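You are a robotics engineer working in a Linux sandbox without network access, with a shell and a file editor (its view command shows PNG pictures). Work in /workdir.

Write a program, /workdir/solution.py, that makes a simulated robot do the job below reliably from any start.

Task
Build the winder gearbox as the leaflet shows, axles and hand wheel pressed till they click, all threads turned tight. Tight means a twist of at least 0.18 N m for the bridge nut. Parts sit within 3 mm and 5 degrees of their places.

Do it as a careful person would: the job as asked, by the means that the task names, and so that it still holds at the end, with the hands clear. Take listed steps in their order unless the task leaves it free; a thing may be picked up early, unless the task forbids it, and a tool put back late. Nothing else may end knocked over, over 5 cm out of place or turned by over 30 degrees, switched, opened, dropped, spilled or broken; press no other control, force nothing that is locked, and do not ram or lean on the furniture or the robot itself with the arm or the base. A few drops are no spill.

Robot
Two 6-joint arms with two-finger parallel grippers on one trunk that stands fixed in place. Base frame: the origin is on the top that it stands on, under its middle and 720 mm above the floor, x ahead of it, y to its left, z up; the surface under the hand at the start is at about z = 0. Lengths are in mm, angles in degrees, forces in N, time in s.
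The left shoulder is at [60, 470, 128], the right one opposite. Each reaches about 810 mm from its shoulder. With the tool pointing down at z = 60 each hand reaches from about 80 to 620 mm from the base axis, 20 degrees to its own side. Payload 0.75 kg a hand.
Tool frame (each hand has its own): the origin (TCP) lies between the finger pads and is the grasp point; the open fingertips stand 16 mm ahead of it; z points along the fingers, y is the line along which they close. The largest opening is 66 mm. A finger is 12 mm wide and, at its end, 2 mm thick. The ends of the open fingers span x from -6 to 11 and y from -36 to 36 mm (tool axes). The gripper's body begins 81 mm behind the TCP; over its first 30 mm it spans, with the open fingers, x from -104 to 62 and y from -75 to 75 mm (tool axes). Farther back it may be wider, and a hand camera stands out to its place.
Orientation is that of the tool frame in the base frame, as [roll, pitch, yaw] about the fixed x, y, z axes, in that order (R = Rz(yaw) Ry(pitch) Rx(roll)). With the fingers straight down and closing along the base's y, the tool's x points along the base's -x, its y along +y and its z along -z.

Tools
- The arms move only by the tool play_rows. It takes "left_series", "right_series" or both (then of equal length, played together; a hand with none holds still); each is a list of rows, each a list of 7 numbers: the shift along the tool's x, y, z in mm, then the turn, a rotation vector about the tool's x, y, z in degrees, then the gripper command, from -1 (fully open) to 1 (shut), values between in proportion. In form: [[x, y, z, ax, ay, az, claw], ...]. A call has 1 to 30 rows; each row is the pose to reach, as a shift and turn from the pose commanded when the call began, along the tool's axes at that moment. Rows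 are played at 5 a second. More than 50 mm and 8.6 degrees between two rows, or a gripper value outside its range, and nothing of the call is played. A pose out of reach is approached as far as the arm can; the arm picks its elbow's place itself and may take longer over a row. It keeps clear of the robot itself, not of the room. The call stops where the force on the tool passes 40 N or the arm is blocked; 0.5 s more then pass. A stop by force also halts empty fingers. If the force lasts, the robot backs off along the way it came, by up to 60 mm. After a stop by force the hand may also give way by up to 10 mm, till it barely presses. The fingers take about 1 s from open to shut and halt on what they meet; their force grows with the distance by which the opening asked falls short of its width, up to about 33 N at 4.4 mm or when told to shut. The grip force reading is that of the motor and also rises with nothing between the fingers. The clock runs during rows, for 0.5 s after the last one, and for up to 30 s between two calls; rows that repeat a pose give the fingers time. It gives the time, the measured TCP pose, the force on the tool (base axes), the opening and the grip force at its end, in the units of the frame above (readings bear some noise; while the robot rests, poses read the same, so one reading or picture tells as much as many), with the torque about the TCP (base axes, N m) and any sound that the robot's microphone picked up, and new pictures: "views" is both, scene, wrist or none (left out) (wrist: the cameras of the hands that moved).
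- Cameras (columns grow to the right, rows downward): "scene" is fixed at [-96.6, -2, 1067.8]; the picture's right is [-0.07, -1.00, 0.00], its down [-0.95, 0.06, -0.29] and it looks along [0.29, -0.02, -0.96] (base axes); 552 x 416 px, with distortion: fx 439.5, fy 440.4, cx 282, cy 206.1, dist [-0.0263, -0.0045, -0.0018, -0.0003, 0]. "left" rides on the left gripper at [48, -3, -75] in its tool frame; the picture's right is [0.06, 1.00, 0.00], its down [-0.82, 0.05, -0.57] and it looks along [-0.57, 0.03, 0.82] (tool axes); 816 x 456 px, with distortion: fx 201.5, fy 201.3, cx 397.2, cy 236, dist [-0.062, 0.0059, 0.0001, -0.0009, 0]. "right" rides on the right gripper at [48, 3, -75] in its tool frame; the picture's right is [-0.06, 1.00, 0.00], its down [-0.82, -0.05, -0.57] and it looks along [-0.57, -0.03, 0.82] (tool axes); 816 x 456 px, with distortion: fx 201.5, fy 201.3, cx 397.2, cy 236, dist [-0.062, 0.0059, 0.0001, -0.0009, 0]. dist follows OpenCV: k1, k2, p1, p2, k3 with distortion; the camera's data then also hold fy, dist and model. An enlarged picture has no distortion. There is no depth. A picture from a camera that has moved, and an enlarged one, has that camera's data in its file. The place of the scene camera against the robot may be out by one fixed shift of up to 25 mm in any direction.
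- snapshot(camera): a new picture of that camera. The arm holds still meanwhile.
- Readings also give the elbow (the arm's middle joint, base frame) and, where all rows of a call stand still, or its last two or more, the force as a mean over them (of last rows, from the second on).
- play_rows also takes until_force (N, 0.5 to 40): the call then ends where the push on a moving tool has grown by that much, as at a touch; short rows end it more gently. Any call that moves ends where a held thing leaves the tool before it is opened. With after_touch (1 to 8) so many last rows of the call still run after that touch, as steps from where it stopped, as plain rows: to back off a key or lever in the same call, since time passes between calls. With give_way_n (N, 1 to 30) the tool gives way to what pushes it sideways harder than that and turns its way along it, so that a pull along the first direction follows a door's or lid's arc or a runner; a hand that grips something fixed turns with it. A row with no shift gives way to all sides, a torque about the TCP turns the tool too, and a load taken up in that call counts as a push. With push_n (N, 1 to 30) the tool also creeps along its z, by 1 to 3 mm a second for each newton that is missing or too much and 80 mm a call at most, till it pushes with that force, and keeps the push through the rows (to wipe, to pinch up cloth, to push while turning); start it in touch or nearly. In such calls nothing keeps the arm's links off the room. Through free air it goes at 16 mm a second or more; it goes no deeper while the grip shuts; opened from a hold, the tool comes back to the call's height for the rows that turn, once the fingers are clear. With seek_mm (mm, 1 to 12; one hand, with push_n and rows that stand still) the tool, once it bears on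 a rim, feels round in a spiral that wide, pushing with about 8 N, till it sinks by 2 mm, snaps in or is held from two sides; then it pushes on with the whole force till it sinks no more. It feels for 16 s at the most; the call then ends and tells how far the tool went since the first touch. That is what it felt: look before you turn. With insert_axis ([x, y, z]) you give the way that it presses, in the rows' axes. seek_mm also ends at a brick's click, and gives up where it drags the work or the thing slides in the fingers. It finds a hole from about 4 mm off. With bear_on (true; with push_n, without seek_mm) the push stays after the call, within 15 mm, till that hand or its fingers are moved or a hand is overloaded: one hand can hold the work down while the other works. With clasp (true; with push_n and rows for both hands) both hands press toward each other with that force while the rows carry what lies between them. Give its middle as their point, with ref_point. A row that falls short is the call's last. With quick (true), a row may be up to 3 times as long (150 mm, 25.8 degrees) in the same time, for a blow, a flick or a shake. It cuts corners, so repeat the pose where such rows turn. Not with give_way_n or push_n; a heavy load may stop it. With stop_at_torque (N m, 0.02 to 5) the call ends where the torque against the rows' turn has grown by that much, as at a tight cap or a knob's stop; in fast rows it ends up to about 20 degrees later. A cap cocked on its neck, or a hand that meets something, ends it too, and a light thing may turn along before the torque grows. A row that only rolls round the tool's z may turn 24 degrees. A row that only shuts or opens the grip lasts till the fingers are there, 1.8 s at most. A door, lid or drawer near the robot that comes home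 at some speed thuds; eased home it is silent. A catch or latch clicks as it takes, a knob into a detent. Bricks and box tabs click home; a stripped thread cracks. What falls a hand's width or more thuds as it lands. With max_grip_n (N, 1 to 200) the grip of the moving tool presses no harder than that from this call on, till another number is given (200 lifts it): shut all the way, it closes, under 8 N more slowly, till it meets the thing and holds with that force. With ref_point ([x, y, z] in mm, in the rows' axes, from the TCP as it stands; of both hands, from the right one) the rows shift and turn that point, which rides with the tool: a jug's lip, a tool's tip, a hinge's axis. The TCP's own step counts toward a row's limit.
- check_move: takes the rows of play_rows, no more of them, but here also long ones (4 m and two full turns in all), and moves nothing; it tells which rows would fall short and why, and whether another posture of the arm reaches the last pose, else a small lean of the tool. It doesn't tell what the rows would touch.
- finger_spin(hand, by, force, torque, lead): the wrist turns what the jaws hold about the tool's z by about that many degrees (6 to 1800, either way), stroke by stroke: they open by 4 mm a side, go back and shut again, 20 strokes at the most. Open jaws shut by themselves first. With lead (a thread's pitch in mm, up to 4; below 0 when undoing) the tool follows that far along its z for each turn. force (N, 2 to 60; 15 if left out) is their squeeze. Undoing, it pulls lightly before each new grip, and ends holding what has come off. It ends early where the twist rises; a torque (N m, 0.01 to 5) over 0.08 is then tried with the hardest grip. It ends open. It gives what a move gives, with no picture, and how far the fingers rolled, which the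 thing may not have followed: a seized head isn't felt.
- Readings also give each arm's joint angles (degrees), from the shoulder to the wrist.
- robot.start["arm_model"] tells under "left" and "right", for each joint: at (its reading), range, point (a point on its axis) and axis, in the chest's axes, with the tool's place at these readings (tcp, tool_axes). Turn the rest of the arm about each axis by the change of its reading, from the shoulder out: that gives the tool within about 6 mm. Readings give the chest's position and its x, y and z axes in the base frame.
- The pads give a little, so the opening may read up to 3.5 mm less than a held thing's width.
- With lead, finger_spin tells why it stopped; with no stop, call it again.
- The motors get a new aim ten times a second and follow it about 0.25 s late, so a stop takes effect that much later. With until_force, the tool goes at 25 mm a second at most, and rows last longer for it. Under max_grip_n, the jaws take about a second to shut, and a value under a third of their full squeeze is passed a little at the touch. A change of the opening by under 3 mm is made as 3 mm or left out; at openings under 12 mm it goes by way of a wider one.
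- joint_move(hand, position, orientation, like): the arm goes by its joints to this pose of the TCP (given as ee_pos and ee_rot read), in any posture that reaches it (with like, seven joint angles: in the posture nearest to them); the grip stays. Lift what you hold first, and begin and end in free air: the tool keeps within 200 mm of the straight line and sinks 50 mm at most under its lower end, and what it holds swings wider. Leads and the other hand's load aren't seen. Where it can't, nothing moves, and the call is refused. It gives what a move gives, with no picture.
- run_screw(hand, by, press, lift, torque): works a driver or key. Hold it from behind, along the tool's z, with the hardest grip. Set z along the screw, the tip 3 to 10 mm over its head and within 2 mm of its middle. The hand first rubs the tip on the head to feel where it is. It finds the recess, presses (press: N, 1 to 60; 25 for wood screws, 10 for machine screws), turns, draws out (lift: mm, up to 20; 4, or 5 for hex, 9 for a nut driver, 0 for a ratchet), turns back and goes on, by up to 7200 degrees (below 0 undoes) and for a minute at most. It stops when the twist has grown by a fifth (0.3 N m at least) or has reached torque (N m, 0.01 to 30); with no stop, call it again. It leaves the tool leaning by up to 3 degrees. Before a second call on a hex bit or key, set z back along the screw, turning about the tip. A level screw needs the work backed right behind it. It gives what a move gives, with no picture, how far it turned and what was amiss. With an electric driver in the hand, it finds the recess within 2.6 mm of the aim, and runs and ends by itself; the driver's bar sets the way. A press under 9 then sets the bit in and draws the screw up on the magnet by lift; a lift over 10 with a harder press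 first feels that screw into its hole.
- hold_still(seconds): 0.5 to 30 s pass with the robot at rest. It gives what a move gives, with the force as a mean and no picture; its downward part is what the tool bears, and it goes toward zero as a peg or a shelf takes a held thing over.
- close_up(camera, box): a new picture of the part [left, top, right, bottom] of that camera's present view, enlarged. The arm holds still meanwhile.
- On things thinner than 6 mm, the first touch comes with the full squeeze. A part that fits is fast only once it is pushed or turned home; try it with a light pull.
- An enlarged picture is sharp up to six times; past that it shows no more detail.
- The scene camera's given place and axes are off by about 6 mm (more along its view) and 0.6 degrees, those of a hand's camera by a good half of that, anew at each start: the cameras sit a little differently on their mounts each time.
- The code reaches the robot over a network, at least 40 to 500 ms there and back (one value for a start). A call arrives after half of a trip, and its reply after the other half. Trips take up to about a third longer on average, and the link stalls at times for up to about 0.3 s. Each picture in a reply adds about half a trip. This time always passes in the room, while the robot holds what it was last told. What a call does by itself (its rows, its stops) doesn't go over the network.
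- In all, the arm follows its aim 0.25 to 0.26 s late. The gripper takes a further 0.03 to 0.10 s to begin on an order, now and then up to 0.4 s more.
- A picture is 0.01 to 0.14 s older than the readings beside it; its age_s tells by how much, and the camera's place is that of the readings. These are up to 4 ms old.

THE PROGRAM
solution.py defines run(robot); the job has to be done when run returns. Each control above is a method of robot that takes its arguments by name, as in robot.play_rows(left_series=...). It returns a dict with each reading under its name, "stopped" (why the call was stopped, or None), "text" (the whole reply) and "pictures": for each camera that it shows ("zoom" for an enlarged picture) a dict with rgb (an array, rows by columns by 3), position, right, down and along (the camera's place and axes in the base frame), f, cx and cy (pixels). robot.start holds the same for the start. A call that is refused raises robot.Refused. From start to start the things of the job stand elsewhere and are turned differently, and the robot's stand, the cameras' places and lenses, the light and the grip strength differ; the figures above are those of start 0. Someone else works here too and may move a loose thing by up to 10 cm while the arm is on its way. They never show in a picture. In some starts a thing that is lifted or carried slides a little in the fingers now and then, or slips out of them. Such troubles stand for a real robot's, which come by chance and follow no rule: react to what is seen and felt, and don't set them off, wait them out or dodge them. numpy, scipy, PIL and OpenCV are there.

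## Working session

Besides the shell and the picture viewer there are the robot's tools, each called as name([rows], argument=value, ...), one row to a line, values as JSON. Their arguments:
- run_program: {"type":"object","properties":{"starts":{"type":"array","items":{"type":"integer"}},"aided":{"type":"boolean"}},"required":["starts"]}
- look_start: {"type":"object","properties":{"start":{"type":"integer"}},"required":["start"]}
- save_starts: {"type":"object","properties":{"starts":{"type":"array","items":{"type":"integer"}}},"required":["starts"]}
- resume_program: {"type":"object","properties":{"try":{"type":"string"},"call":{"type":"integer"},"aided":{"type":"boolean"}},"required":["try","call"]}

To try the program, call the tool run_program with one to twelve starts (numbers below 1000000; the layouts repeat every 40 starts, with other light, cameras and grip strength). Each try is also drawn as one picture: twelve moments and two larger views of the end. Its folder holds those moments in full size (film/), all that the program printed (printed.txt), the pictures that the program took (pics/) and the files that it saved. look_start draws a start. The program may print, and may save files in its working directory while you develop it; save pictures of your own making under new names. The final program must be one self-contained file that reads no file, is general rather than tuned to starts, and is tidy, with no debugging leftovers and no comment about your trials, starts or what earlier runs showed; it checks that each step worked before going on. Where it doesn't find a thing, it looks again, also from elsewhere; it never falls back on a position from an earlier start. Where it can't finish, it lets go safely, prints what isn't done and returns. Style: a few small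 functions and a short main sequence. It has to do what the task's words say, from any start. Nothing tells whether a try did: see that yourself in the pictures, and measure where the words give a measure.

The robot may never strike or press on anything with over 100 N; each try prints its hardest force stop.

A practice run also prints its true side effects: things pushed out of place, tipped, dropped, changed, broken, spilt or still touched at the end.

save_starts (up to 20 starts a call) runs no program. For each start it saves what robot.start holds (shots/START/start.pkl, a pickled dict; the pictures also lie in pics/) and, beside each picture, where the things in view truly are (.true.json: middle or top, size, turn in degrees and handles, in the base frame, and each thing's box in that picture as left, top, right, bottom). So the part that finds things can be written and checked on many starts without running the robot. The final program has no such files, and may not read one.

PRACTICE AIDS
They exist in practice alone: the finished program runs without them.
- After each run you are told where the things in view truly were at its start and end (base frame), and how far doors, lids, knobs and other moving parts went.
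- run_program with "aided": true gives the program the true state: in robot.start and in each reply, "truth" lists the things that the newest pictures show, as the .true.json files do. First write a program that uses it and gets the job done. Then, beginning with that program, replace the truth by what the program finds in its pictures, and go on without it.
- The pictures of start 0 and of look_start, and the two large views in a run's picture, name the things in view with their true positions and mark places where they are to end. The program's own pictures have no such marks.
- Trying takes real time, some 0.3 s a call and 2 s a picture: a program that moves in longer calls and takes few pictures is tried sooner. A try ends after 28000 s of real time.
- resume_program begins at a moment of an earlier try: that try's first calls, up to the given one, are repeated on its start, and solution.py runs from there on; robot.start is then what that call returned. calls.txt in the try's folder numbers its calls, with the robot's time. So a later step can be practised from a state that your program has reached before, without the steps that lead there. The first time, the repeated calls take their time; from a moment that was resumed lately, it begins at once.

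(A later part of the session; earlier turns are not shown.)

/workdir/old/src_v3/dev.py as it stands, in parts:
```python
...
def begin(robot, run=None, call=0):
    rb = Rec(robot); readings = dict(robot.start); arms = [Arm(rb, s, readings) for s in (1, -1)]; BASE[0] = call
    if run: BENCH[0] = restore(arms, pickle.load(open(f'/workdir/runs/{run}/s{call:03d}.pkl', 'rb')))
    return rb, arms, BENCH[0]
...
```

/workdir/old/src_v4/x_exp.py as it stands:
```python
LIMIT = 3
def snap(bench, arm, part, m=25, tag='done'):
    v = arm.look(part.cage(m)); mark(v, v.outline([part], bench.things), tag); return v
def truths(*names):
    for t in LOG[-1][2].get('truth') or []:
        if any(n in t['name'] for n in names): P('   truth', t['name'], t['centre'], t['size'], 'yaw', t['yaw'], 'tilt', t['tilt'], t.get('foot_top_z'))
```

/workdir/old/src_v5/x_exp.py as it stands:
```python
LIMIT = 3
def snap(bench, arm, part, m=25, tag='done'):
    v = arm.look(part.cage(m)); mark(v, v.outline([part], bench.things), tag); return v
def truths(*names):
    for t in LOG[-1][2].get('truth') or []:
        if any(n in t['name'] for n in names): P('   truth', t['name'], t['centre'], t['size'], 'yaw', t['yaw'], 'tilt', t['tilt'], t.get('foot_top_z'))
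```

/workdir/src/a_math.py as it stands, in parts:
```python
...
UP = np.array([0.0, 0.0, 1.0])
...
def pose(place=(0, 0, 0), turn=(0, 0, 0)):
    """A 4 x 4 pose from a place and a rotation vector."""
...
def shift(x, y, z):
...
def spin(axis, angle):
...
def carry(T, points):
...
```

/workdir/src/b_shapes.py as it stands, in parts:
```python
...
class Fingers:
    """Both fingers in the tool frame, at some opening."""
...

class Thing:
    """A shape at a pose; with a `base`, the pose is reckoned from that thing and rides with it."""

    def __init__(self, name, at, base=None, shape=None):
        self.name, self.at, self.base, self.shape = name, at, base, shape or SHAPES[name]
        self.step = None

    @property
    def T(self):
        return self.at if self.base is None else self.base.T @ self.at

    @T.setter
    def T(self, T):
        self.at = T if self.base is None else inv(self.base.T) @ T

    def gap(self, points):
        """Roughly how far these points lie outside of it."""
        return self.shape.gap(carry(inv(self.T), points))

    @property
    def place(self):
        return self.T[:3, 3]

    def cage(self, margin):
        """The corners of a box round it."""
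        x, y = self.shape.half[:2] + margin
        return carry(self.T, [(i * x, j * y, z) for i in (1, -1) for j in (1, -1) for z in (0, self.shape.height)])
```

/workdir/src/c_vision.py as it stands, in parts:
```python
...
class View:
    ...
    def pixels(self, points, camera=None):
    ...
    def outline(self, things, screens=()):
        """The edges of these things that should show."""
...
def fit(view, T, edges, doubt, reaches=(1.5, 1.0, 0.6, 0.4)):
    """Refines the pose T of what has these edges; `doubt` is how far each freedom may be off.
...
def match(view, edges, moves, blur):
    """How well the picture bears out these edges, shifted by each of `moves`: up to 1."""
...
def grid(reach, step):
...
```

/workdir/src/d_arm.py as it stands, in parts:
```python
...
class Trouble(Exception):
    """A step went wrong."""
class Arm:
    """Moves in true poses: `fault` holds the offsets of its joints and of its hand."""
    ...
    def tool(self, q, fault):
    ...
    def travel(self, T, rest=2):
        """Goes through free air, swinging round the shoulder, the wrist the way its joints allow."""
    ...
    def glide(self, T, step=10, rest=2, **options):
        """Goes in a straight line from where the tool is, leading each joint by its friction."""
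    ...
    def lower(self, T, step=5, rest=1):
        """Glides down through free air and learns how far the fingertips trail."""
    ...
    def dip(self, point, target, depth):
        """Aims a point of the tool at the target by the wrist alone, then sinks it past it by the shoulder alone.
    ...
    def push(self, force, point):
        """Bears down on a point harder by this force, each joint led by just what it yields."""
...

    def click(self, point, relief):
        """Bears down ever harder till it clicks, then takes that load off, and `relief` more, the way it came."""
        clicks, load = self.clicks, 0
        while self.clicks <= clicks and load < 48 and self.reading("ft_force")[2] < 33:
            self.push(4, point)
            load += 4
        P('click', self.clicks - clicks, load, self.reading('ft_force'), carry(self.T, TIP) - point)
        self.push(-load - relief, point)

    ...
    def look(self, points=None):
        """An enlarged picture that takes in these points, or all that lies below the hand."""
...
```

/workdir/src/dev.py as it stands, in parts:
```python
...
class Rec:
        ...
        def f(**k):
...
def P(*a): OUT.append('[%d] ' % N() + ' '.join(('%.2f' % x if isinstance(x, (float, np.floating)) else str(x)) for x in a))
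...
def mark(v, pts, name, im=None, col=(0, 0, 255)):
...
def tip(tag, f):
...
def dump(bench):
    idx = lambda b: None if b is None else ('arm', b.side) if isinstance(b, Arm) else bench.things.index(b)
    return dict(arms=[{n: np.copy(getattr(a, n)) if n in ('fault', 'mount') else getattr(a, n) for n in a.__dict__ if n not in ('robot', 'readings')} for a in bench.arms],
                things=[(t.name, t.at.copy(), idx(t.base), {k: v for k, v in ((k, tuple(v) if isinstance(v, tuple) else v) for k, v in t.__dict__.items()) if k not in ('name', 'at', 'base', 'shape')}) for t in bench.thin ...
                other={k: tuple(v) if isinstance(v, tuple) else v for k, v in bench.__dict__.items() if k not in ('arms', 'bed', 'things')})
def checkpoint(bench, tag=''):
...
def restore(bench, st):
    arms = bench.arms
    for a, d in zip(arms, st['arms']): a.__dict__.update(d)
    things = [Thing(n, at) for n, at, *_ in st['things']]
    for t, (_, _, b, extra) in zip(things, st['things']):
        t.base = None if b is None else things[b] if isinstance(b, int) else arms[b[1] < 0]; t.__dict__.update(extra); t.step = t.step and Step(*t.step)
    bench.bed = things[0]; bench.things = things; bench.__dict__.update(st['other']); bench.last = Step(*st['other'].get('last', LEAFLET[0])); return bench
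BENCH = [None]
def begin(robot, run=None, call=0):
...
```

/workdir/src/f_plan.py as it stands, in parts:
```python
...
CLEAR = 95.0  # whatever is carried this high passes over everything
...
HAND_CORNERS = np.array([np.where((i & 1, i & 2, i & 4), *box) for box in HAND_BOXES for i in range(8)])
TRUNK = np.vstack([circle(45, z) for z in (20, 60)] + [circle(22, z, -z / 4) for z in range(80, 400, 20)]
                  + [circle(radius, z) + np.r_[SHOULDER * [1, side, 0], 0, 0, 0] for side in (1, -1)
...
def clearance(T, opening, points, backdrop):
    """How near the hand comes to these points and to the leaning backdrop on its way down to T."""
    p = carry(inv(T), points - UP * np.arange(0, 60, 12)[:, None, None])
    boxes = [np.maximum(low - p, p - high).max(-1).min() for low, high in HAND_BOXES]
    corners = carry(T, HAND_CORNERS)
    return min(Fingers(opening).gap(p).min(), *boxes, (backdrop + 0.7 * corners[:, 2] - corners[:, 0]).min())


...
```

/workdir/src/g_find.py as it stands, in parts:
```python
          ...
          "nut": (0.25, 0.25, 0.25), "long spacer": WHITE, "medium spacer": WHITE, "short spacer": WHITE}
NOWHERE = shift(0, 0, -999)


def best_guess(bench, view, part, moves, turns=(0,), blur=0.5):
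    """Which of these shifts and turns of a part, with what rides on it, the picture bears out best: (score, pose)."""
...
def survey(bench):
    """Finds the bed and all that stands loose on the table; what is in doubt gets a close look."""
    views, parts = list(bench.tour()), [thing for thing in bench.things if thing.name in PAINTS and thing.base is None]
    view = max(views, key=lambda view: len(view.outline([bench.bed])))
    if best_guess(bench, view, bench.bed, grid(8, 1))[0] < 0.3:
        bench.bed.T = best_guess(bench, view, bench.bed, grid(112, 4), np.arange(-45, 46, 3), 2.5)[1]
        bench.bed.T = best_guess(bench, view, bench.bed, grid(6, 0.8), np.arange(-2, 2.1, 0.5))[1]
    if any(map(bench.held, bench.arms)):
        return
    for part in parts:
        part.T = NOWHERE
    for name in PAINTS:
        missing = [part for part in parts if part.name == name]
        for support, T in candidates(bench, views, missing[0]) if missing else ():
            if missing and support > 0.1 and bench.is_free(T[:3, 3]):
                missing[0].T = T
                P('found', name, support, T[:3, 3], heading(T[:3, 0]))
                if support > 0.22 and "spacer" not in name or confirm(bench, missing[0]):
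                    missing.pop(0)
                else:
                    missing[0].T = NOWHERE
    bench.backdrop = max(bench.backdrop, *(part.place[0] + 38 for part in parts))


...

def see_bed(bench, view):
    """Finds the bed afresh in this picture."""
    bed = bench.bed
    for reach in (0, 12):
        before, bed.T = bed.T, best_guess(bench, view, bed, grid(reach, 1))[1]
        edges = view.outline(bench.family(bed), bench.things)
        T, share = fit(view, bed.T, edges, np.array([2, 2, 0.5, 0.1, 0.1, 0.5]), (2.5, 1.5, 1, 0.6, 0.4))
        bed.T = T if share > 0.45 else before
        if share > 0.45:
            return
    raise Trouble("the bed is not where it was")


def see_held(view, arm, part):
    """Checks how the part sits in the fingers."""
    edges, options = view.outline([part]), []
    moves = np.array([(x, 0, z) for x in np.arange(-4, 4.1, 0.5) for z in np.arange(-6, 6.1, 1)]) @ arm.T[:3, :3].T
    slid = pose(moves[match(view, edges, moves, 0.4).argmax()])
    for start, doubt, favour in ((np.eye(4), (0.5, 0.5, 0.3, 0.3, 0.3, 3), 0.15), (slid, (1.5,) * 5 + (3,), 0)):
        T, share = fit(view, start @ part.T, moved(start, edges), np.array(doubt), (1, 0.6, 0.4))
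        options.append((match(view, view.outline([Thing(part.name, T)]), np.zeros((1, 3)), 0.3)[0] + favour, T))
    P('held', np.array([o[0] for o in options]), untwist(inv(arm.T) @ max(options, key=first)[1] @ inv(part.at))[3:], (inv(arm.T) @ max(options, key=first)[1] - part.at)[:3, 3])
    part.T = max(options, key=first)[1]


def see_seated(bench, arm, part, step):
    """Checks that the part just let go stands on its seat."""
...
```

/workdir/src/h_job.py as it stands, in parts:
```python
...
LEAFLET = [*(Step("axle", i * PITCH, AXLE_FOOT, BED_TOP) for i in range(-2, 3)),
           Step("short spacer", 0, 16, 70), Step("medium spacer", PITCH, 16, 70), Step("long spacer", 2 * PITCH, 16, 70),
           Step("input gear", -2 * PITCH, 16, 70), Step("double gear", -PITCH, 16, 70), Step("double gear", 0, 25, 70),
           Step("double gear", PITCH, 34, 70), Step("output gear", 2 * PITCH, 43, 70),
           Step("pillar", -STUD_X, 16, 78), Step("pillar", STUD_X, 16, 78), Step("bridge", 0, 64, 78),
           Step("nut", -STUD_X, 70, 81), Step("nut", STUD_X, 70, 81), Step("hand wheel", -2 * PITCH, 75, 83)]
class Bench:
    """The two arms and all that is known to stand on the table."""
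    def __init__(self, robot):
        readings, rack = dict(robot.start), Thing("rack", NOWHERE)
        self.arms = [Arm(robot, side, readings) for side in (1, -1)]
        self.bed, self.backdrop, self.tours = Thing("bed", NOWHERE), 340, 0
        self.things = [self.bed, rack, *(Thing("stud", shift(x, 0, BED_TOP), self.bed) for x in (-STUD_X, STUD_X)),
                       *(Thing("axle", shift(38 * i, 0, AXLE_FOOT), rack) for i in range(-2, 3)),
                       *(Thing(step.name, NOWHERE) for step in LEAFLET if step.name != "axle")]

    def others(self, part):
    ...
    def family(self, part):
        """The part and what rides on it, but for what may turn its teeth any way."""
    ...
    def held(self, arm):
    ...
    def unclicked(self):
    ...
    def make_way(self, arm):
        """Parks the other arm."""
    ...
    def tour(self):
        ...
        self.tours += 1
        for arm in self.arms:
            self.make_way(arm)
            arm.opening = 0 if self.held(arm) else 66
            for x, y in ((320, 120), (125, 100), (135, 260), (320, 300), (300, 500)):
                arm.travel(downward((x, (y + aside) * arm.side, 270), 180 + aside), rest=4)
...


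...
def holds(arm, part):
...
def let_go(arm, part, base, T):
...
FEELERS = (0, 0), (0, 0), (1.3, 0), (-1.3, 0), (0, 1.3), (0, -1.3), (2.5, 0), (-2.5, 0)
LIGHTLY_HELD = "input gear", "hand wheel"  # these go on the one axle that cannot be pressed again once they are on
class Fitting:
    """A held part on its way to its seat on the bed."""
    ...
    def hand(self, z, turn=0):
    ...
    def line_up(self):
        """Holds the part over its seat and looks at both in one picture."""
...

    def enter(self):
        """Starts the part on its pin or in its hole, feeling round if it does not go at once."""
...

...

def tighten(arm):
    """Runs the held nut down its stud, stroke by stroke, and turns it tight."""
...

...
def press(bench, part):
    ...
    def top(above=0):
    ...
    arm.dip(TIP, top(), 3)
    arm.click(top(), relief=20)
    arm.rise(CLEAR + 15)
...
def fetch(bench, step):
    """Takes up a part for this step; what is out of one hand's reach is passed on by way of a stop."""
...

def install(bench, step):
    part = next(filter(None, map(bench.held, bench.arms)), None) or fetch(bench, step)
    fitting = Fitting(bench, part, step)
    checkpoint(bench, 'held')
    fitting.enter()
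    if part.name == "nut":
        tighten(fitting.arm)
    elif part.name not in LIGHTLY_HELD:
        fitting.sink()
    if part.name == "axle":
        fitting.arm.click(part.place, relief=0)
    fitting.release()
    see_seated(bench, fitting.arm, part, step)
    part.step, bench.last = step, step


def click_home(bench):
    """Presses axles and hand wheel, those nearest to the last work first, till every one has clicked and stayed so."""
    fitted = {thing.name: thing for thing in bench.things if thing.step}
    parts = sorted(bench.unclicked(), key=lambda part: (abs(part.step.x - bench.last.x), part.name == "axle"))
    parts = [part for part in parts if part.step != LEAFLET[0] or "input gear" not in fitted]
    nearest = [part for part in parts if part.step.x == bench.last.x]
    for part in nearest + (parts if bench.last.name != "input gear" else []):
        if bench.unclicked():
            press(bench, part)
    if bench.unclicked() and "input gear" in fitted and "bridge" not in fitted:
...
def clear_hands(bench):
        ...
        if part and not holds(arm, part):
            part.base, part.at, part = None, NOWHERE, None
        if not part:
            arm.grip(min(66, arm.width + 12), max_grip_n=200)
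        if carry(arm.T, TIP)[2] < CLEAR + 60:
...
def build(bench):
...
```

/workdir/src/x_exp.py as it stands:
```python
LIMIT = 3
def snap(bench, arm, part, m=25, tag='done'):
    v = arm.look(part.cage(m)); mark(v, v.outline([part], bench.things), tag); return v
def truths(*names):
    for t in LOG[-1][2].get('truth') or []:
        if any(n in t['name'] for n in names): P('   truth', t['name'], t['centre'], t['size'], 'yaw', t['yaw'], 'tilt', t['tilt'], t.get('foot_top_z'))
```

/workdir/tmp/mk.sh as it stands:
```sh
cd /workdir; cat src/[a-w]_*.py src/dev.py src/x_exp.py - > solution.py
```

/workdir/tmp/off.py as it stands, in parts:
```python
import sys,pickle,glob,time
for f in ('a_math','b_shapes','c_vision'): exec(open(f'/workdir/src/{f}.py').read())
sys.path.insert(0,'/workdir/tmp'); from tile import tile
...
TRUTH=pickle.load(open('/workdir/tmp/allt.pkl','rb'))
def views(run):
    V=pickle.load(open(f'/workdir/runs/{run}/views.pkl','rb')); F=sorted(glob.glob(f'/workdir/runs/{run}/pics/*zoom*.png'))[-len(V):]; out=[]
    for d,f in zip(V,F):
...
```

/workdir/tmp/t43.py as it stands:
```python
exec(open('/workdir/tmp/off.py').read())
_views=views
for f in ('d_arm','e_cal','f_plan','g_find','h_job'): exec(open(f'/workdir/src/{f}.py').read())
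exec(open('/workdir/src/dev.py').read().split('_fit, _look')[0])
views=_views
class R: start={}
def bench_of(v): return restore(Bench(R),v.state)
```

```bash
cd /workdir && python3 - <<'EOF'
def sub(p, old, new, n=1):
    s=open(p).read(); assert s.count(old)>=1, (p, old[:60]); open(p,'w').write(s.replace(old,new) if n==0 else s.replace(old,new,n))
def cut(p, a, b, new):
    s=open(p).read(); i=s.index(a); j=s.index(b,i+1) if b else len(s); open(p,'w').write(s[:i]+new+s[j:])
open('tmp/ed.py','w').write('''def sub(p, old, new):
    p='/workdir/src/'+p+'.py'; s=open(p).read(); assert s.count(old)==1, (p, s.count(old), old[:60]); open(p,'w').write(s.replace(old,new))
def cut(p, a, b, new):
    p='/workdir/src/'+p+'.py'; s=open(p).read(); i=s.index(a); j=s.index(b,i+1) if b else len(s); open(p,'w').write(s[:i]+new+s[j:])
''')
exec(open('tmp/ed.py').read())
# arm
sub('d_arm','''    def click(self, point, relief):
        """Bears down ever harder till it clicks, then takes that load off, and `relief` more, the way it came."""
        clicks, load = self.clicks, 0
        while self.clicks <= clicks and load < 48 and''','''    def click(self, point, most, relief=0):
        """Bears down ever harder till it clicks, then takes that load off, and `relief` more, the way it came."""
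        clicks, load = self.clicks, 0
        while self.clicks <= clicks and load < most and''')
# backdrop
sub('f_plan','''    corners = carry(T, HAND_CORNERS)
    return min(Fingers(opening).gap(p).min(), *boxes, (backdrop + 0.7 * corners[:, 2] - corners[:, 0]).min())''',
'''    x, _, z = carry(T, HAND_CORNERS).T
    return min(Fingers(opening).gap(p).min(), *boxes, (backdrop + np.interp(z, *STANDS) - x).min())''')
sub('f_plan','''TRUNK = np.vstack''','''STANDS = (0, 40, 270, 300), (0, 24, 57, 300)  # heights, and how far the stands at the back lean away there
TRUNK = np.vstack''')
# seeing
cut('g_find','def see_bed(','def see_held(','''def support(view, things, screens=()):
    """How well the picture bears out that these things stand where they are thought to, up to 1."""
    return match(view, view.outline(things, screens), np.zeros((1, 3)), 0.4)[0]


def see_bed(bench, view):
    """Finds the bed afresh in this picture."""
    bed, options = bench.bed, []
    before = bed.T
    for reach in (0, 12):
        bed.T = best_guess(bench, view, bed, grid(reach, 1))[1]
        edges = view.outline(bench.family(bed), bench.things)
        bed.T = fit(view, bed.T, edges, np.array([2, 2, 0.5, 0.1, 0.1, 0.5]), (2.5, 1.5, 1, 0.6, 0.4))[0]
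        options.append((support(view, bench.family(bed), bench.things), bed.T))
        bed.T = before
        if options[0][0] > 0.7:
            break
    score, T = max(options, key=first)
    P('  bed', score)
    if score < 0.45:
        raise Trouble("the bed is not where it was")
    bed.T = T


''')
cut('g_find','def see_seated(',None,'''def see_seated(bench, arm, part):
    """Checks that the part just let go stands on its seat."""
    view = arm.look(part.cage(30))
    see_bed(bench, view)
    score, T = best_guess(bench, view, part, grid(1, 0.5), part.shape.turns, 0.4)
    P('seated', score)
    mark(view, view.outline([Thing(part.name, T)], bench.others(part)), 'seated')
    if score < (0.45 if part.name == "axle" else 0.25):
        part.lose()
        raise Trouble(f"the {part.name} is not on its seat")
''')
sub('b_shapes','''    def gap(self, points):
        """Roughly how far''','''    def lose(self):
        self.at, self.base, self.step = NOWHERE, None, None

    def gap(self, points):
        """Roughly how far''')
sub('g_find','NOWHERE = shift(0, 0, -999)\n','')
sub('b_shapes','''class Thing:''','''NOWHERE = shift(0, 0, -999)


class Thing:''')
sub('g_find','''    for part in parts:
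        part.T = NOWHERE
    for name''','''    rack, along = bench.rack, bench.rack.T[:3, 0]
    for part in parts:
        part.lose()
    for name''')
sub('g_find','''    bench.backdrop = max(''','''    if rack.T[:3, 0] @ along < 0:
        rack.T = rack.T @ spin(2, 180)
    bench.backdrop = max(''')
# job
sub('h_job','''        readings, rack = dict(robot.start), Thing("rack", NOWHERE)
''','''        readings = dict(robot.start)
''')
sub('h_job','''        self.bed, self.backdrop, self.tours = Thing("bed", NOWHERE), 340, 0
        self.things = [self.bed, rack, *(''','''        self.bed, self.rack = Thing("bed", NOWHERE), Thing("rack", NOWHERE)
        self.backdrop, self.tours, self.last = 340, 0, LEAFLET[0]
        self.things = [self.bed, self.rack, *(''')
sub('h_job','AXLE_FOOT), rack) for','AXLE_FOOT), self.rack) for')
sub('h_job','''        for arm in self.arms:
            self.make_way(arm)
            arm.opening = 0 if self.held(arm) else 66
''','''        for arm in [arm for arm in self.arms if not self.held(arm)]:
            self.make_way(arm)
            arm.opening = 66
''')
cut('h_job','    def enter(self):','def tighten(','''    def coax(self):
        """Works a part that has caught on the bevel further in; returns whether it is in."""
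        arm = self.arm
        for force in (0, 0, 12, 0) if self.part.name not in LIGHTLY_HELD else (0,):
            if self.height < self.step.entry - 3.5:
                return True
            if force:
                arm.glide(arm.T, rest=0)
                arm.push(force, self.part.place)
            else:
                arm.glide(pose(-UP * (3 + max(0, arm.lag[2]))) @ arm.T, step=2)
            tip('coax', self)
        return self.height < self.step.entry - 3.5

    def enter(self):
        """Starts the part on its pin or in its hole, feeling round if it does not go at once."""
        arm, part, entry = self.arm, self.part, self.step.entry
        self.bench.make_way(arm)
        arm.travel(self.hand(max(CLEAR, entry + 34)), rest=0)
        for aside in FEELERS:
            self.line_up()
            arm.lower(self.hand(entry + 5) @ shift(*aside, 0), rest=2)
            arm.dip(part.at[:3, 3], carry(self.hand(entry) @ shift(*aside, 0), part.at[:3, 3]), 7)
            tip('enter', self)
            entered = self.coax()
            if part.name in LIGHTLY_HELD:
                see_held(arm.look(part.cage(12)), arm, part)
            if entered and self.height < entry - 3.5:
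                return
        raise Trouble(f"the {part.name} does not go on")

    def sink(self):
        """Lowers the part to its seat, turning a gear till its teeth mesh."""
        self.arm.glide(self.hand(self.step.z - 1), step=8)
        tip('down', self)
        for turn in (3, 6, 9, 12, 15, 9, 3, -3) if "gear" in self.part.name else (0, 0):
            if self.height > self.step.z + 4:
                self.arm.glide(self.hand(self.height - 3 - 3 * (not turn), turn=turn), rest=1)
                tip(turn, self)
        if self.height > self.step.z + 4:
            raise Trouble(f"the {self.part.name} does not go down")

    def release(self):
        let_go(self.arm, self.part, self.bench.bed, self.bench.bed.T @ self.seat)


''')
sub('h_job','arm.click(top(), relief=20)','arm.click(top(), 48, relief=20)')
cut('h_job','def install(','def click_home(','''def install(bench, step):
    part = next(filter(None, map(bench.held, bench.arms)), None) or fetch(bench, step)
    arm, fitting = part.base, Fitting(bench, part, step)
    clicks = arm.clicks
    checkpoint(bench, 'held')
    try:
        fitting.enter()
        if part.name == "nut":
            tighten(arm)
        elif part.name not in LIGHTLY_HELD:
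            fitting.sink()
        if part.name == "axle" and arm.clicks <= clicks:
            arm.click(part.place, 12)
    except Trouble as trouble:
        P('SLIP?', trouble, arm.width)
        if holds(arm, part) or norm((part.place - carry(bench.bed.T, (step.x, 0, 0)))[:2]) > 10:
            raise
    fitting.release()
    part.step, bench.last = step, step
    see_seated(bench, arm, part)


''')
sub('h_job','''            part.base, part.at, part = None, NOWHERE, None
        if not part:
''','''            part.lose()
        if not bench.held(arm):
''')
sub('h_job','''            if bench.unclicked():
                click_home(bench)''','''            if bench.unclicked() and not any(map(bench.held, bench.arms)):
                click_home(bench)''')
sub('dev',"if k not in ('arms', 'bed', 'things')","if k not in ('arms', 'bed', 'rack', 'things')")
sub('dev',"bench.bed = things[0];","bench.bed, bench.rack = things[:2];")
EOF
cat > tmp/t52.py <<'EOF'
exec(open('/workdir/tmp/t43.py').read())
print(type(TRUTH), len(TRUTH)); k=list(TRUTH)[0]; print(k, TRUTH[k] if isinstance(TRUTH,dict) else '')
EOF
python3 tmp/t52.py | cut -c1-900; grep -l "next_move" tmp/t*.py
```

```text
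<class 'dict'> 40
0 [{'name': 'gearbox bed', 'centre': [213.0, 36.0, 39.0], 'size': [260.0, 76.0, 78.0], 'yaw': -102.0, 'tilt': 0, 'foot_top_z': [0.0, 78.0], 'box': [422, -20, 696, 118]}, {'name': 'short spacer', 'centre': [295.0, 310.0, 4.0], 'size': [13.0, 13.0, 9.0], 'yaw': 98.0, 'tilt': 0, 'foot_top_z': [0.0, 9.0], 'box': [687, 123, 705, 136]}, {'name': 'medium spacer', 'centre': [298.0, 371.0, 9.0], 'size': [13.0, 13.0, 18.0], 'yaw': 66.0, 'tilt': 0, 'foot_top_z': [0.0, 18.0], 'box': [720, 126, 751, 138]}, {'name': 'long spacer', 'centre': [132.0, 202.0, 13.0], 'size': [13.0, 13.0, 27.0], 'yaw': 2.0, 'tilt': 0, 'foot_top_z': [0.0, 27.0]}, {'name': 'input gear', 'centre': [182.0, -403.0, 34.0], 'size': [27.0, 27.0, 67.0], 'yaw': -75.0, 'tilt': 0, 'foot_top_z': [0.0, 67.0], 'box': [73, -5, 178, 60]}, {'name': 'double gear', 'centre': [333.0, -167.0, 9.0], 'size': [51.0, 51.0, 17.0], 'yaw': -42.0, 'tilt
tmp/t20.py
```

```bash
cd /workdir && cat tmp/t20.py | head -50
```

```text
exec(open('/workdir/tmp/off.py').read())
for f in ('d_arm','f_plan','h_job'): exec(open(f'/workdir/src/{f}.py').read())
NAMES={'gearbox bed':'bed','gear axle':'axle','gearbox bridge':'bridge'}
def layout(s):
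    T=TRUTH[s]; mk=lambda t: Thing(NAMES.get(t['name'],t['name']),pose((*t['centre'][:2],t['foot_top_z'][0]),(0,0,t['yaw'])))
    th=[mk(t) for t in T]; bed=[t for t in th if t.name=='bed'][0]
    b=Bench([Arm(None,1,{}),Arm(None,-1,{})],bed); b.things+=[t for t in th if t is not bed]
    b.backdrop=max(t.place[0] for t in th)+38
    return b
if __name__=='__main__':
  for s in range(40):
    b=layout(s); out=[]; t0=time.time()
    holes=sorted(range(-2,3),key=lambda i:-norm(carry(b.bed.T,(i*PITCH,0,0))-SHOULDER))
    steps=[('axle',i*PITCH,6) for i in holes]+[('short spacer',0,16),('medium spacer',PITCH,16),('long spacer',2*PITCH,16),('input gear',-2*PITCH,16),('double gear',-PITCH,16),('double gear',0,25),('double gear',PITCH,34),('output gear',2*PITCH,43),('pillar',-115,16),('pillar',115,16),('bridge',0,64)]
    for name,x,z in steps:
        c=[t for t in b.things if t.name==name and t.base is None]
        if not c:
            if name!='axle': continue
            a=[t for t in TRUTH[s] if t['name']=='gear axle'][0]; c=[Thing('axle',shift(*a['centre'][:2],6))]; b.things+=c
        p=c[0]; goal=b.bed.T@shift(x,0,z); o=name[:2]
        try:
            for k in range(2):
                m=next_move(b,p,goal,k>0); o+=' %s%d:%.0f'%(m.arm.name[0],m.lean,m.cost); p.at=m.goal
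                if m.goal is goal: break
            if k or m.cost>2.5: out.append(o)
        except Trouble: out.append(o+' FAIL')
        p.base,p.at=b.bed,shift(x,0,z)
    print(s,'%.0fs'%(time.time()-t0),' | '.join(out))
```

```bash
cd /workdir && sh tmp/mk.sh <<'EOF'
@guarded
def run(robot):
    rb, arms, bench = begin(robot, '039_start12', 585)
    for t in bench.things:
        if t.name == 'pillar' and not t.step: t.step = LEAFLET[14]
    survey(bench); build(bench); P('DONE')
EOF
python3 -c "
import pickle
s=pickle.load(open('runs/039_start12/s585.pkl','rb'))
print([(t[0],t[3].get('step') and t[3]['step'][1]) for t in s['things']], s['other'], [a['clicks'] for a in s['arms']])"
```

```text
[('bed', None), ('rack', None), ('stud', None), ('stud', None), ('axle', 72.7), ('axle', 36.35), ('axle', 0.0), ('axle', -36.35), ('axle', -72.7), ('short spacer', 0), ('medium spacer', 36.35), ('long spacer', 72.7), ('input gear', -72.7), ('double gear', 0), ('double gear', -36.35), ('double gear', 36.35), ('output gear', 72.7), ('pillar', -115.0), ('pillar', 115.0), ('bridge', None), ('nut', None), ('nut', None), ('hand wheel', None)] {'backdrop': np.float64(376.00100022939347), 'tours': 4, 'last': ('pillar', 115.0, 16, 78)} [6, -1]
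```

resume_program(try="039_start12", call=585, aided=true)

```text
start 12: the program ran to its end; ended at 2140 s after 637 calls; force stops 2, the hardest at 40 N; side effects: none; picture: runs/040_start12/film.png
truly, at the start (base frame, mm): gearbox bed middle [203.0, 41.0, 39.0], turned -93.0 degrees; short spacer middle [227.0, 352.0, 4.0], turned -31.0 degrees; medium spacer middle [185.0, 319.0, 9.0], turned -103.0 degrees; long spacer middle [279.0, 286.0, 13.0], turned -163.0 degrees; input gear middle [115.0, -162.0, 34.0], turned 7.0 degrees; double gear middle [256.0, -194.0, 9.0], turned -90.0 degrees; double gear middle [341.0, -147.0, 9.0], turned 163.0 degrees; double gear middle [92.0, -233.0, 9.0], turned 129.0 degrees; output gear middle [296.0, -334.0, 10.0], turned 96.0 degrees; pillar middle [255.0, 319.0, 24.0], turned 118.0 degrees; pillar middle [125.0, 371.0, 24.0], turned 141.0 degrees; gearbox bridge middle [319.0, 32.0, 15.0], turned -74.0 degrees; gear axle middle [336.0, 380.0, 38.0], turned -90.0 degrees; gear axle middle [336.0, 342.0, 38.0], turned -90.0 degrees; gear axle middle [336.0, 304.0, 38.0], turned -90.0 degrees; gear axle middle [335.0, 266.0, 38.0], turned -90.0 degrees
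truly, at the end (base frame, mm): gearbox bed middle [196.0, 51.0, 39.0], turned -93.0 degrees; short spacer middle [196.0, 50.0, 20.0], turned -78.0 degrees; medium spacer middle [194.0, 14.0, 25.0], turned -144.0 degrees; long spacer middle [192.0, -22.0, 29.0], turned 166.0 degrees; input gear middle [201.0, 123.0, 50.0], turned -3.0 degrees; double gear middle [196.0, 51.0, 33.0], turned -72.0 degrees; double gear middle [198.0, 87.0, 25.0], turned -169.0 degrees; double gear middle [194.0, 14.0, 42.0], turned 122.0 degrees; output gear middle [192.0, -22.0, 53.0], turned 142.0 degrees; pillar middle [203.0, 166.0, 40.0], turned 89.0 degrees; pillar middle [189.0, -65.0, 40.0], turned -87.0 degrees; gearbox bridge middle [196.0, 51.0, 67.0], turned -94.0 degrees; gear axle middle [201.0, 123.0, 38.0], turned -165.0 degrees; gear axle middle [198.0, 87.0, 38.0], turned -121.0 degrees; gear axle middle [196.0, 51.0, 38.0], turned -120.0 degrees; gear axle middle [194.0, 14.0, 38.0], turned -116.0 degrees
```

```bash
cd /workdir && python3 - <<'EOF'
s=open('tmp/t20.py').read()
s=s.replace("exec(open('/workdir/tmp/off.py').read())\nfor f in ('d_arm','f_plan','h_job'): exec(open(f'/workdir/src/{f}.py').read())","exec(open('/workdir/tmp/t43.py').read())")
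s=s.replace("b=Bench([Arm(None,1,{}),Arm(None,-1,{})],bed); b.things+=[t for t in th if t is not bed]","b=Bench(R); b.bed=bed; b.things=th")
s=s.replace("b.backdrop=max(t.place[0] for t in th)+38","b.backdrop=max(340,max(t.place[0] for t in th)+38)")
open('tmp/t20.py','w').write(s)
EOF
timeout 560 python3 tmp/t20.py
```

```text
(no output)
```

```bash
cd /workdir && python3 tmp/brief.py 040; python3 tmp/ex.py 040_start12 585 1300 bridge | grep -v "fit " | cut -c1-170 | head -120
```

```text
040_start12  |607:B0. |628:N-115. |689:N115. |750:HW-72 relay. pop. |803:click P-72 snap P-72 P-36 P0 P36 P72
   <899 TROUBLE an axle or the hand wheel does not click> |923:click P-72 P-72 P-36 P0 P36 P72
   <1031 STOP stopped in row 4 (left hand): the force on the tool passed its limit at 40 N (the readings are >
   <1031 TROUBLE stopped in row 4 (left hand): the force on the tool passed its limit at 40 N (the readings a> |1056:click P-72 P-72
   <1088 STOP stopped in row 4 (left hand): the force on the tool passed its limit at 40 N (the readings are >
   <1088 TROUBLE stopped in row 4 (left hand): the force on the tool passed its limit at 40 N (the readings a> |1113:click P-72 P-72 P-36 pop P0 P36 P72 pop
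   <1222 TROUBLE an axle or the hand wheel does not click> END@1222 2139.70 <run_path>.Trouble: an axle or the hand wheel does not click
607 ===== Step(name='bridge', x=0, z=64, entry=78) t 1036.10 
607 move bridge [315.55 32.28 12. ] 0.22 left (0, np.float64(105.3), np.float64(86.47265238937187)) True 
614 gripped 29.40 [ 0.49 -1.11 1.76] [([318.0, 32.0, 15.0], 0)]
616 ===== held t 1063.00 
619 held [1.04 0.88] [-0. -0.11 0.01] [-0.43 0. -0.06] [([195.0, 52.0, 98.0], 0)]
619  bed 0.75 
623 enter [-0.81 0.3 8.18 -0.68 1.21] F [-2.2, 5.0, 1.1] w 29.40 c3[-0.58 -0.05] [([197.0, 52.0, 75.0], 1)]
624 down [-0.46 0.15 0.4 0.1 -0.09] F [4.3, -10.9, 0.7] w 29.40 [([196.0, 52.0, 67.0], 0)]
628  bed 0.78 
628 seated 0.80 
628 ===== Step(name='nut', x=-115.0, z=70, entry=81) t 1078.30 
628 move nut [173.34 264.63 0. ] 0.00 left (0, 120, 120) True 
634 gripped 25.10 [-0.32 3.44 6.53] [([196.0, 52.0, 67.0], 0)]
636 ===== held t 1090.80 
639 held [0.84 0.7 ] [-0. 0.01 0.18] [-0.34 0.03 -0.12] [([196.0, 52.0, 67.0], 0)]
639  bed 0.78 
642 enter [-0.02 -0.16 7.04 1.48 0.17] F [-1.4, 4.3, 2.9] w 24.80 c2[0.29 0.47] [([196.0, 52.0, 67.0], 0)]
644 turned 154.28 [-1.07 -0.16 0.05] [1.2, -2.0, -1.0] 0.11 
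649 turned 453.26 [-0.29 -0.73 0.97] [1.6, -3.7, 0.4] 0.16 
654 turned 752.00 [-0.99 -0.35 1.46] [-2.0, 1.3, -0.6] 0.16 
659 turned 1050.37 [-0.21 -0.56 2.27] [-1.5, 0.9, -0.2] 0.17 
664 turned 1348.76 [-0.54 -0.41 2.86] [-1.1, 4.6, 0.0] 0.15 
669 turned 1647.73 [-0.45 -0.59 3.36] [-0.1, 0.0, 0.9] 0.17 
674 turned 1946.68 [-0.42 -0.68 4.16] [-0.5, -0.1, -0.1] 0.20 
679 STOP stopped in row 23 (left hand): the torque grew by the amount asked; the commanded pose is now the measured one 
685 tight 2170.48 0.44 [0.11 0.16 0.16 0.17 0.15 0.17 0.2 ] [-0.09 0.14 4.37] 
689  bed 0.84 
689 seated 0.82 
689 ===== Step(name='nut', x=115.0, z=70, entry=81) t 1232.20 
689 move nut [ 86.34 140.13 0. ] 1.17 left (0, 90, 105) True 
696 gripped 25.10 [1.07 2.59 6.69] [([196.0, 52.0, 67.0], 0)]
698 ===== held t 1246.50 
701 held [0.91 0.76] [ 0.01 -0.02 -0.93] [-0.05 -0. -0.07] [([196.0, 52.0, 67.0], 0)]
701  bed 0.89 
706 enter [ 0.1 0.15 7.47 1.18 -0.29] F [-2.7, 11.1, 1.3] w 25.10 c4[-0.24 0.36] [([196.0, 51.0, 67.0], 0)]
708 turned 150.31 [ 0.39 -0.46 0.3 ] [1.7, -6.8, 2.3] 0.12 
713 turned 449.03 [-0.26 0.09 -0.21] [-4.2, 16.1, -0.2] 0.17 
718 turned 748.25 [-0.06 -0.05 1.68] [0.1, -2.6, 1.0] 0.16 
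723 turned 1047.41 [-1.25 0.46 2.67] [0.2, -2.6, -0.6] 0.15 
728 turned 1346.73 [-0.62 -0.09 3.68] [-0.5, -0.3, -0.1] 0.13 
733 turned 1645.93 [ 0.26 -0.88 5.68] [-0.4, 2.5, 0.4] 0.14 
738 turned 1945.10 [-0.72 -0.31 5.96] [0.5, -3.8, 0.3] 0.16 
743 STOP stopped in row 25 (left hand): the torque grew by the amount asked; the commanded pose is now the measured one 
746 tight 2180.69 0.43 [0.12 0.17 0.16 0.15 0.13 0.14 0.16] [-0.23 -0.25 10.06] 
750  bed 0.79 
750 seated 0.74 
750 ===== Step(name='hand wheel', x=-72.7, z=75, entry=83) t 1375.60 
750 move hand wheel [ 175.47 -150.85 0. ] 0.29 right (0, 255, 240) False 
758 gripped 40.60 [1.46 2.96 7.85] [([196.0, 51.0, 67.0], 0)]
763 held [0.97 0.83] [ 0.03 -0.06 -0. ] [-0.22 -0.1 -0.05] [([196.0, 51.0, 67.0], 0)]
768 move hand wheel [310. 0. 0.] 0.29 left (0, 120, 105) True 
775 gripped 41.60 [-1.13 0.11 7.07] [([196.0, 51.0, 67.0], 0)]
777 ===== held t 1432.20 
781 held [0.75 0.72] [-0.07 0.01 -0. ] [-0.17 -0.76 -0.06] [([196.0, 51.0, 67.0], 0)]
781  bed 0.90 
784 enter [-1.63 1.09 1.8 1.18 1.42] F [-1.4, 4.7, -0.2] w 41.90 c2[-0.11 -0.46] [([196.0, 51.0, 67.0], 0)]
785 held [0.5 0.5] [ 0.03 -0.1 0.01] [-0.46 -0.28 -5.51] [([196.0, 51.0, 67.0], 0)]
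788 held [0.66 0.5 ] [ 0. -0.01 0.01] [ 0.09 0.04 -0. ] [([196.0, 51.0, 67.0], 0)]
788  bed 0.86 
798 heard: pop [([196.0, 51.0, 67.0], 0)]
798 enter [-0.78 1.3 2.75 1.22 0.92] F [-0.7, 2.9, 1.5] w 41.60 c8[-0.95 -0.86] [([196.0, 51.0, 67.0], 0)]
799 held [0.55 0.52] [ 0.01 -0.02 -0.02] [ 0.2 0.1 -0. ] [([196.0, 51.0, 67.0], 0)]
803  bed 0.71 
803 seated 0.51 
803 ===== click t 1466.00 
803 press hand wheel -72.70 left 105 
805  bed 0.64 
812 heard: snap [([196.0, 51.0, 67.0], 0)]
812 click 1 16 [0.8, -1.5, 21.5] [ 0.58 -0.8 -0.3 ] c1[ 0.27 -0.35] [([196.0, 51.0, 67.0], 0)]
814 press hand wheel -72.70 left 105 
816  bed 0.90 
826 click 0 28 [1.0, -2.5, 34.3] [ 0.93 -1.19 -0.51] c1[-0.53 -0.01] [([196.0, 51.0, 67.0], 0)]
828 press axle -36.35 left 90 
830  bed 0.85 
841 click 0 28 [2.7, -4.5, 35.1] [-0.24 -0.73 -0.61] c2[ 0.45 -0.03] [([196.0, 51.0, 67.0], 0)]
843 press axle 0.00 left 105 
845  bed 0.94 
857 click 0 32 [0.2, 3.9, 34.9] [ 0.44 0.02 -0.39] c2[-0.51 0.23] [([196.0, 51.0, 67.0], 0)]
859 press axle 36.35 right 255 
862  bed 0.86 
880 click 0 28 [0.1, 2.1, 35.7] [ 0.13 0.11 -0.59] c8[-1.19 0.61] [([196.0, 51.0, 67.0], 0)]
882 press axle 72.70 left 105 
885  bed 0.85 
897 click 0 32 [0.6, -2.3, 35.4] [ 1.02 0.21 -0.13] c2[-0.43 -0.11] [([196.0, 51.0, 67.0], 0)]
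899 TROUBLE an axle or the hand wheel does not click 
923 ===== click t 1657.40 
923 press hand wheel -72.70 left 105 
926  bed 0.89 
943 click 0 32 [1.9, -3.2, 36.0] [ 0.28 -1.34 -0.35] c7[-0.09 0.06] [([196.0, 51.0, 67.0], 0)]
945 press hand wheel -72.70 left 105 
947  bed 0.91 
958 click 0 28 [3.2, -5.7, 34.7] [ 0.42 -1.49 -0.37] c2[-0.04 -0.55] [([196.0, 51.0, 67.0], 0)]
960 press axle -36.35 left 90 
962  bed 0.88 
973 click 0 32 [-2.4, 5.5, 35.1] [-0.38 0.74 -0.62] c1[-0.05 -0.55] [([196.0, 51.0, 67.0], 0)]
975 press axle 0.00 left 105 
977  bed 0.93 
993 click 0 32 [3.0, -6.7, 39.0] [-0.61 0.75 -0.41] c6[ 0.38 -0.31] [([196.0, 51.0, 67.0], 0)]
995 press axle 36.35 right 255 
998  bed 0.84 
1015 click 0 28 [-0.9, 2.7, 37.6] [-1.2 0.87 -0.56] c8[-0.15 -0.16] [([196.0, 51.0, 67.0], 0)]
1017 press axle 72.70 left 105 
1020  bed 0.85 
1031 STOP stopped in row 4 (left hand): the force on the tool passed its limit at 40 N (the readings are from after the stop); the commanded pose is now the measured one 
1031 TROUBLE stopped in row 4 (left hand): the force on the tool passed its limit at 40 N (the readings are from after the stop); the commanded pose is now the measured o
1056 ===== click t 1872.30 
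1056 press hand wheel -72.70 left 105 
1059  bed 0.90 
1072 click 0 32 [-0.8, -0.7, 37.7] [-0.09 -0.46 -0.57] c4[0.17 0.09] [([196.0, 51.0, 67.0], 0)]
1074 press hand wheel -72.70 left 105 
1076  bed 0.90 
1088 STOP stopped in row 4 (left hand): the force on the tool passed its limit at 40 N (the readings are from after the stop); the commanded pose is now the measured one 
1088 TROUBLE stopped in row 4 (left hand): the force on the tool passed its limit at 40 N (the readings are from after the stop); the commanded pose is now the measured o
1113 ===== click t 1968.10 
1113 press hand wheel -72.70 left 105 
1116  bed 0.91 
1135 click 0 32 [0.9, -1.2, 37.5] [-0.23 -0.93 -0.47] c10[0.45 0.9 ] [([196.0, 51.0, 67.0], 0)]
1137 press hand wheel -72.70 left 105 
1139  bed 0.90 
1150 click 0 28 [0.9, -2.5, 33.9] [ 0.11 -1.4 -0.26] c2[0.3 0.11] [([196.0, 51.0, 67.0], 0)]
```

```bash
cd /workdir && ls runs/040_start12/m7[789]* runs/040_start12/m80* | tr '\n' ' '; python3 tmp/tile.py 2 760 runs/040_start12/m781_see_held.jpg runs/040_start12/m781_see_bed.jpg runs/040_start12/m785_see_held.jpg runs/040_start12/m803_seated.jpg
```

```text
runs/040_start12/m771_locate.jpg runs/040_start12/m773_locate.jpg runs/040_start12/m781_see_bed.jpg runs/040_start12/m781_see_held.jpg runs/040_start12/m785_see_held.jpg runs/040_start12/m788_see_bed.jpg runs/040_start12/m788_see_held.jpg runs/040_start12/m799_see_held.jpg runs/040_start12/m803_seated.jpg runs/040_start12/m803_see_bed.jpg runs/040_start12/m805_see_bed.jpg 
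```

View /workdir/tmp/a.png

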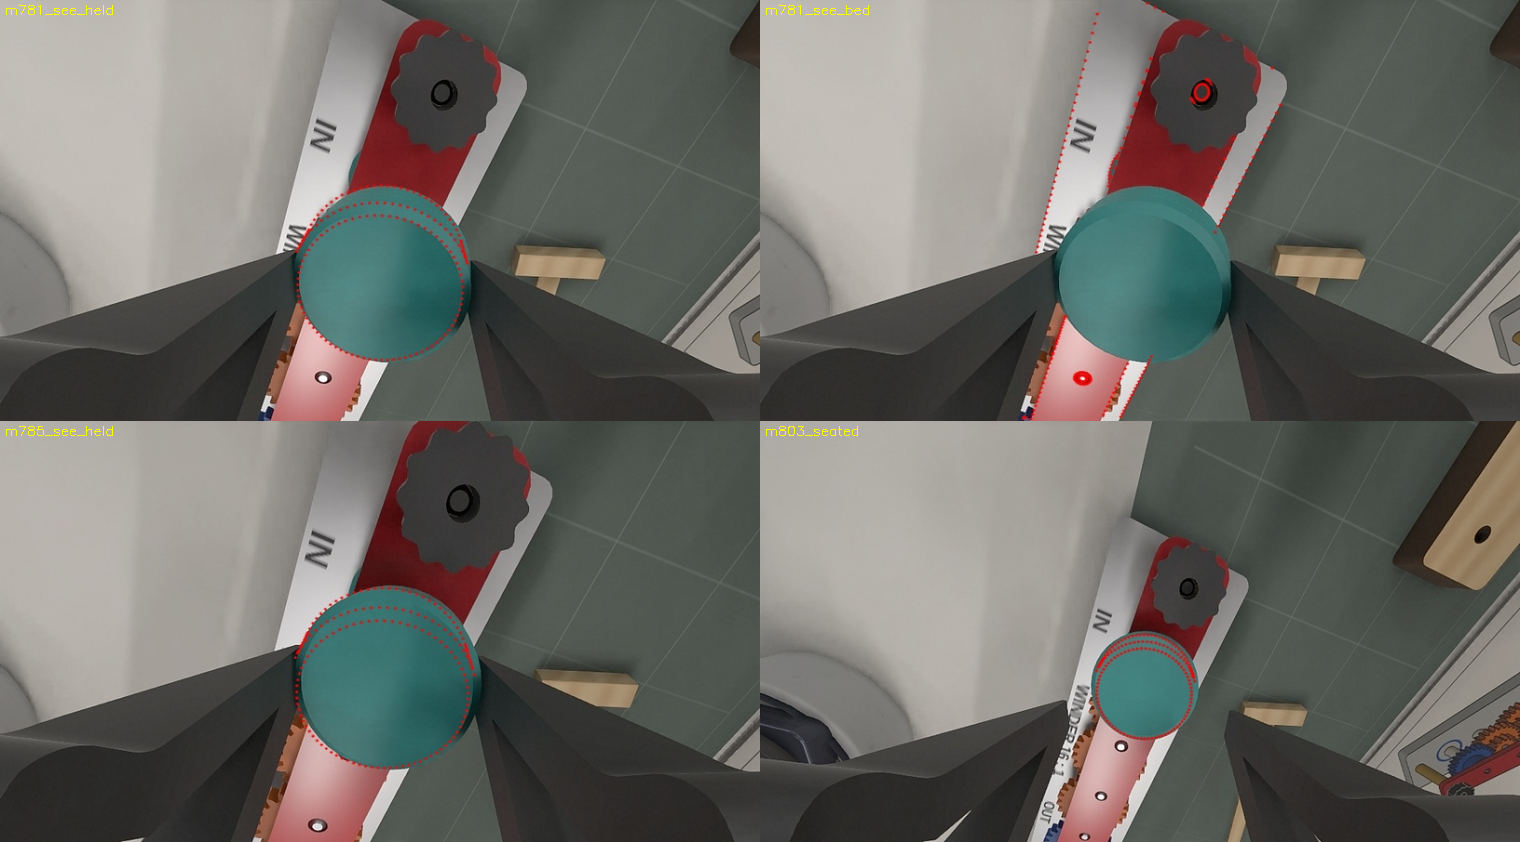

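```bash
cd /workdir && cat > tmp/t53.py <<'EOF'
exec(open('/workdir/tmp/t43.py').read())
print({(t['name'],tuple(t['size']),tuple(t['foot_top_z'])) for s in TRUTH for t in TRUTH[s] if 'wheel' in t['name'] or 'nut' in t['name']})
ims=[]
for v in views('040_start12'):
    if v.n in (754,756,763,781,803,805,816) or (750<v.n<760 and v.who=='locate'):
        b=bench_of(v); w=b.things[-1]
        T=(v.tool@w.at) if isinstance(w.base,Arm) else w.T
        uv=v.pixels(carry(T,[(0,0,8)]))[0]; r=int(34*v.f[0]/carry(inv(v.T),T[:3,3])[2])
        im=cv2.getRectSubPix((255*((v.rgb[...,::-1]-8)/255)**0.7).astype(np.uint8),(2*r,2*r),tuple(map(float,uv)))
        g=cv2.GaussianBlur(im.astype(np.float32),(0,0),1); e=np.sqrt((cv2.Sobel(g,-1,1,0)**2+cv2.Sobel(g,-1,0,1)**2).sum(2))
        e=cv2.cvtColor(np.clip(e*6,0,255).astype(np.uint8),cv2.COLOR_GRAY2BGR)
        ims.append(np.vstack([cv2.resize(x,(380,380),interpolation=cv2.INTER_CUBIC) for x in (im,e)])); print(v.n,v.who,r)
cv2.imwrite('tmp/a.png',np.hstack(ims[:4]))
EOF
python3 tmp/t53.py
```

```text
set()
754 locate 134
756 locate 187
763 set_down 173
781 line_up 135
803 see_seated 81
805 press 144
816 press 145
```

View /workdir/tmp/a.png

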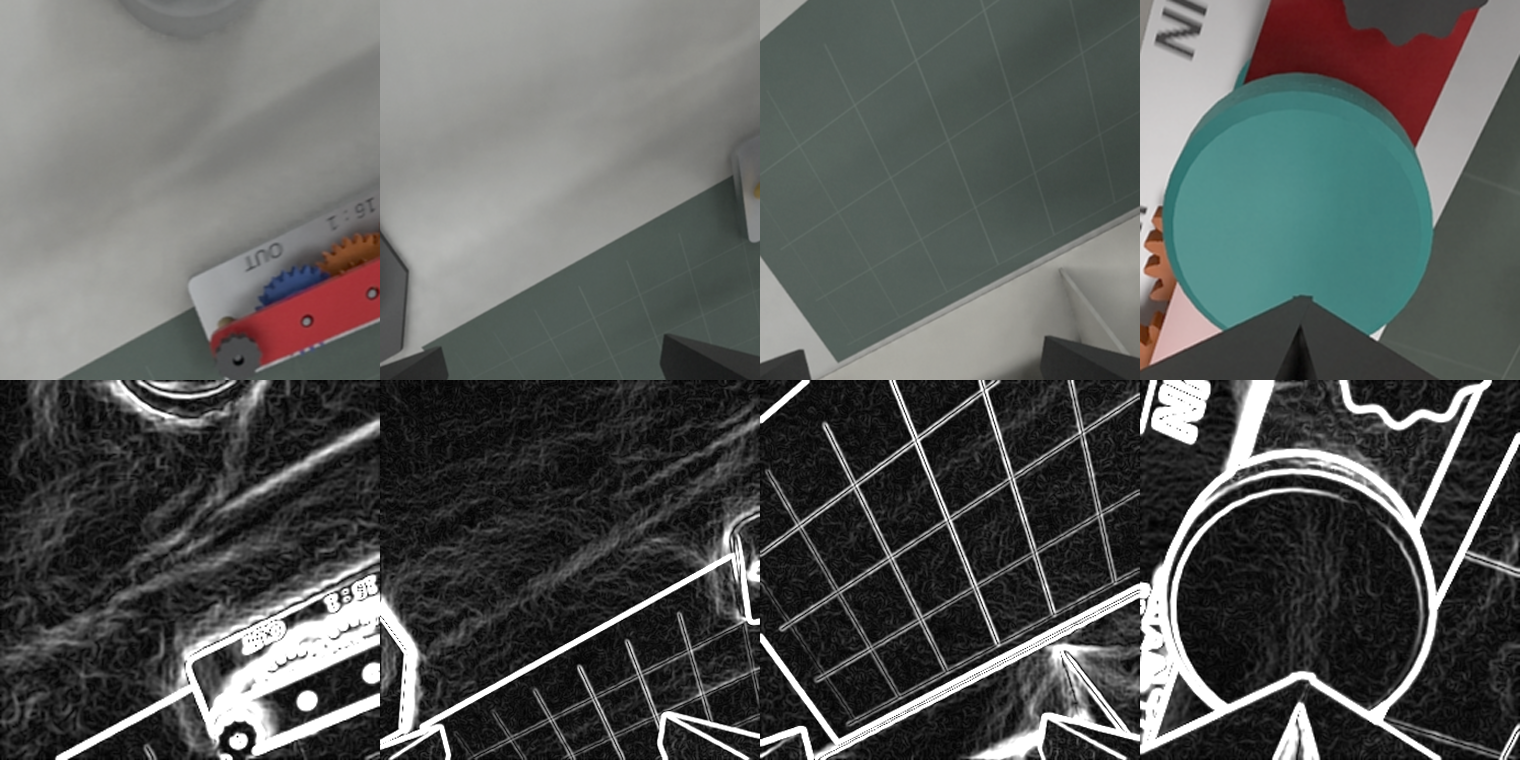

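```bash
cd /workdir && ls runs/040_start12/pics | grep png | head -4; ls runs/040_start12/pics | grep -c zoom.*png; python3 -c "
import pickle; print(len(pickle.load(open('runs/040_start12/views.pkl','rb'))))"; sed -i "s#F=sorted(glob.glob(f'/workdir/runs/{run}/pics/\*zoom\*.png'))#F=sorted(glob.glob(f'/workdir/runs/{run}/pics/*zoom*.png'),key=lambda f:int(f.split('/')[-1].split('_')[0]))#" tmp/off.py && python3 tmp/t53.py
```

```text
1012_zoom.png
1027_zoom.png
1043_zoom.png
1064_zoom.png
83
82
set()
754 locate 134
756 locate 187
763 set_down 173
781 line_up 135
803 see_seated 81
805 press 144
816 press 145
```

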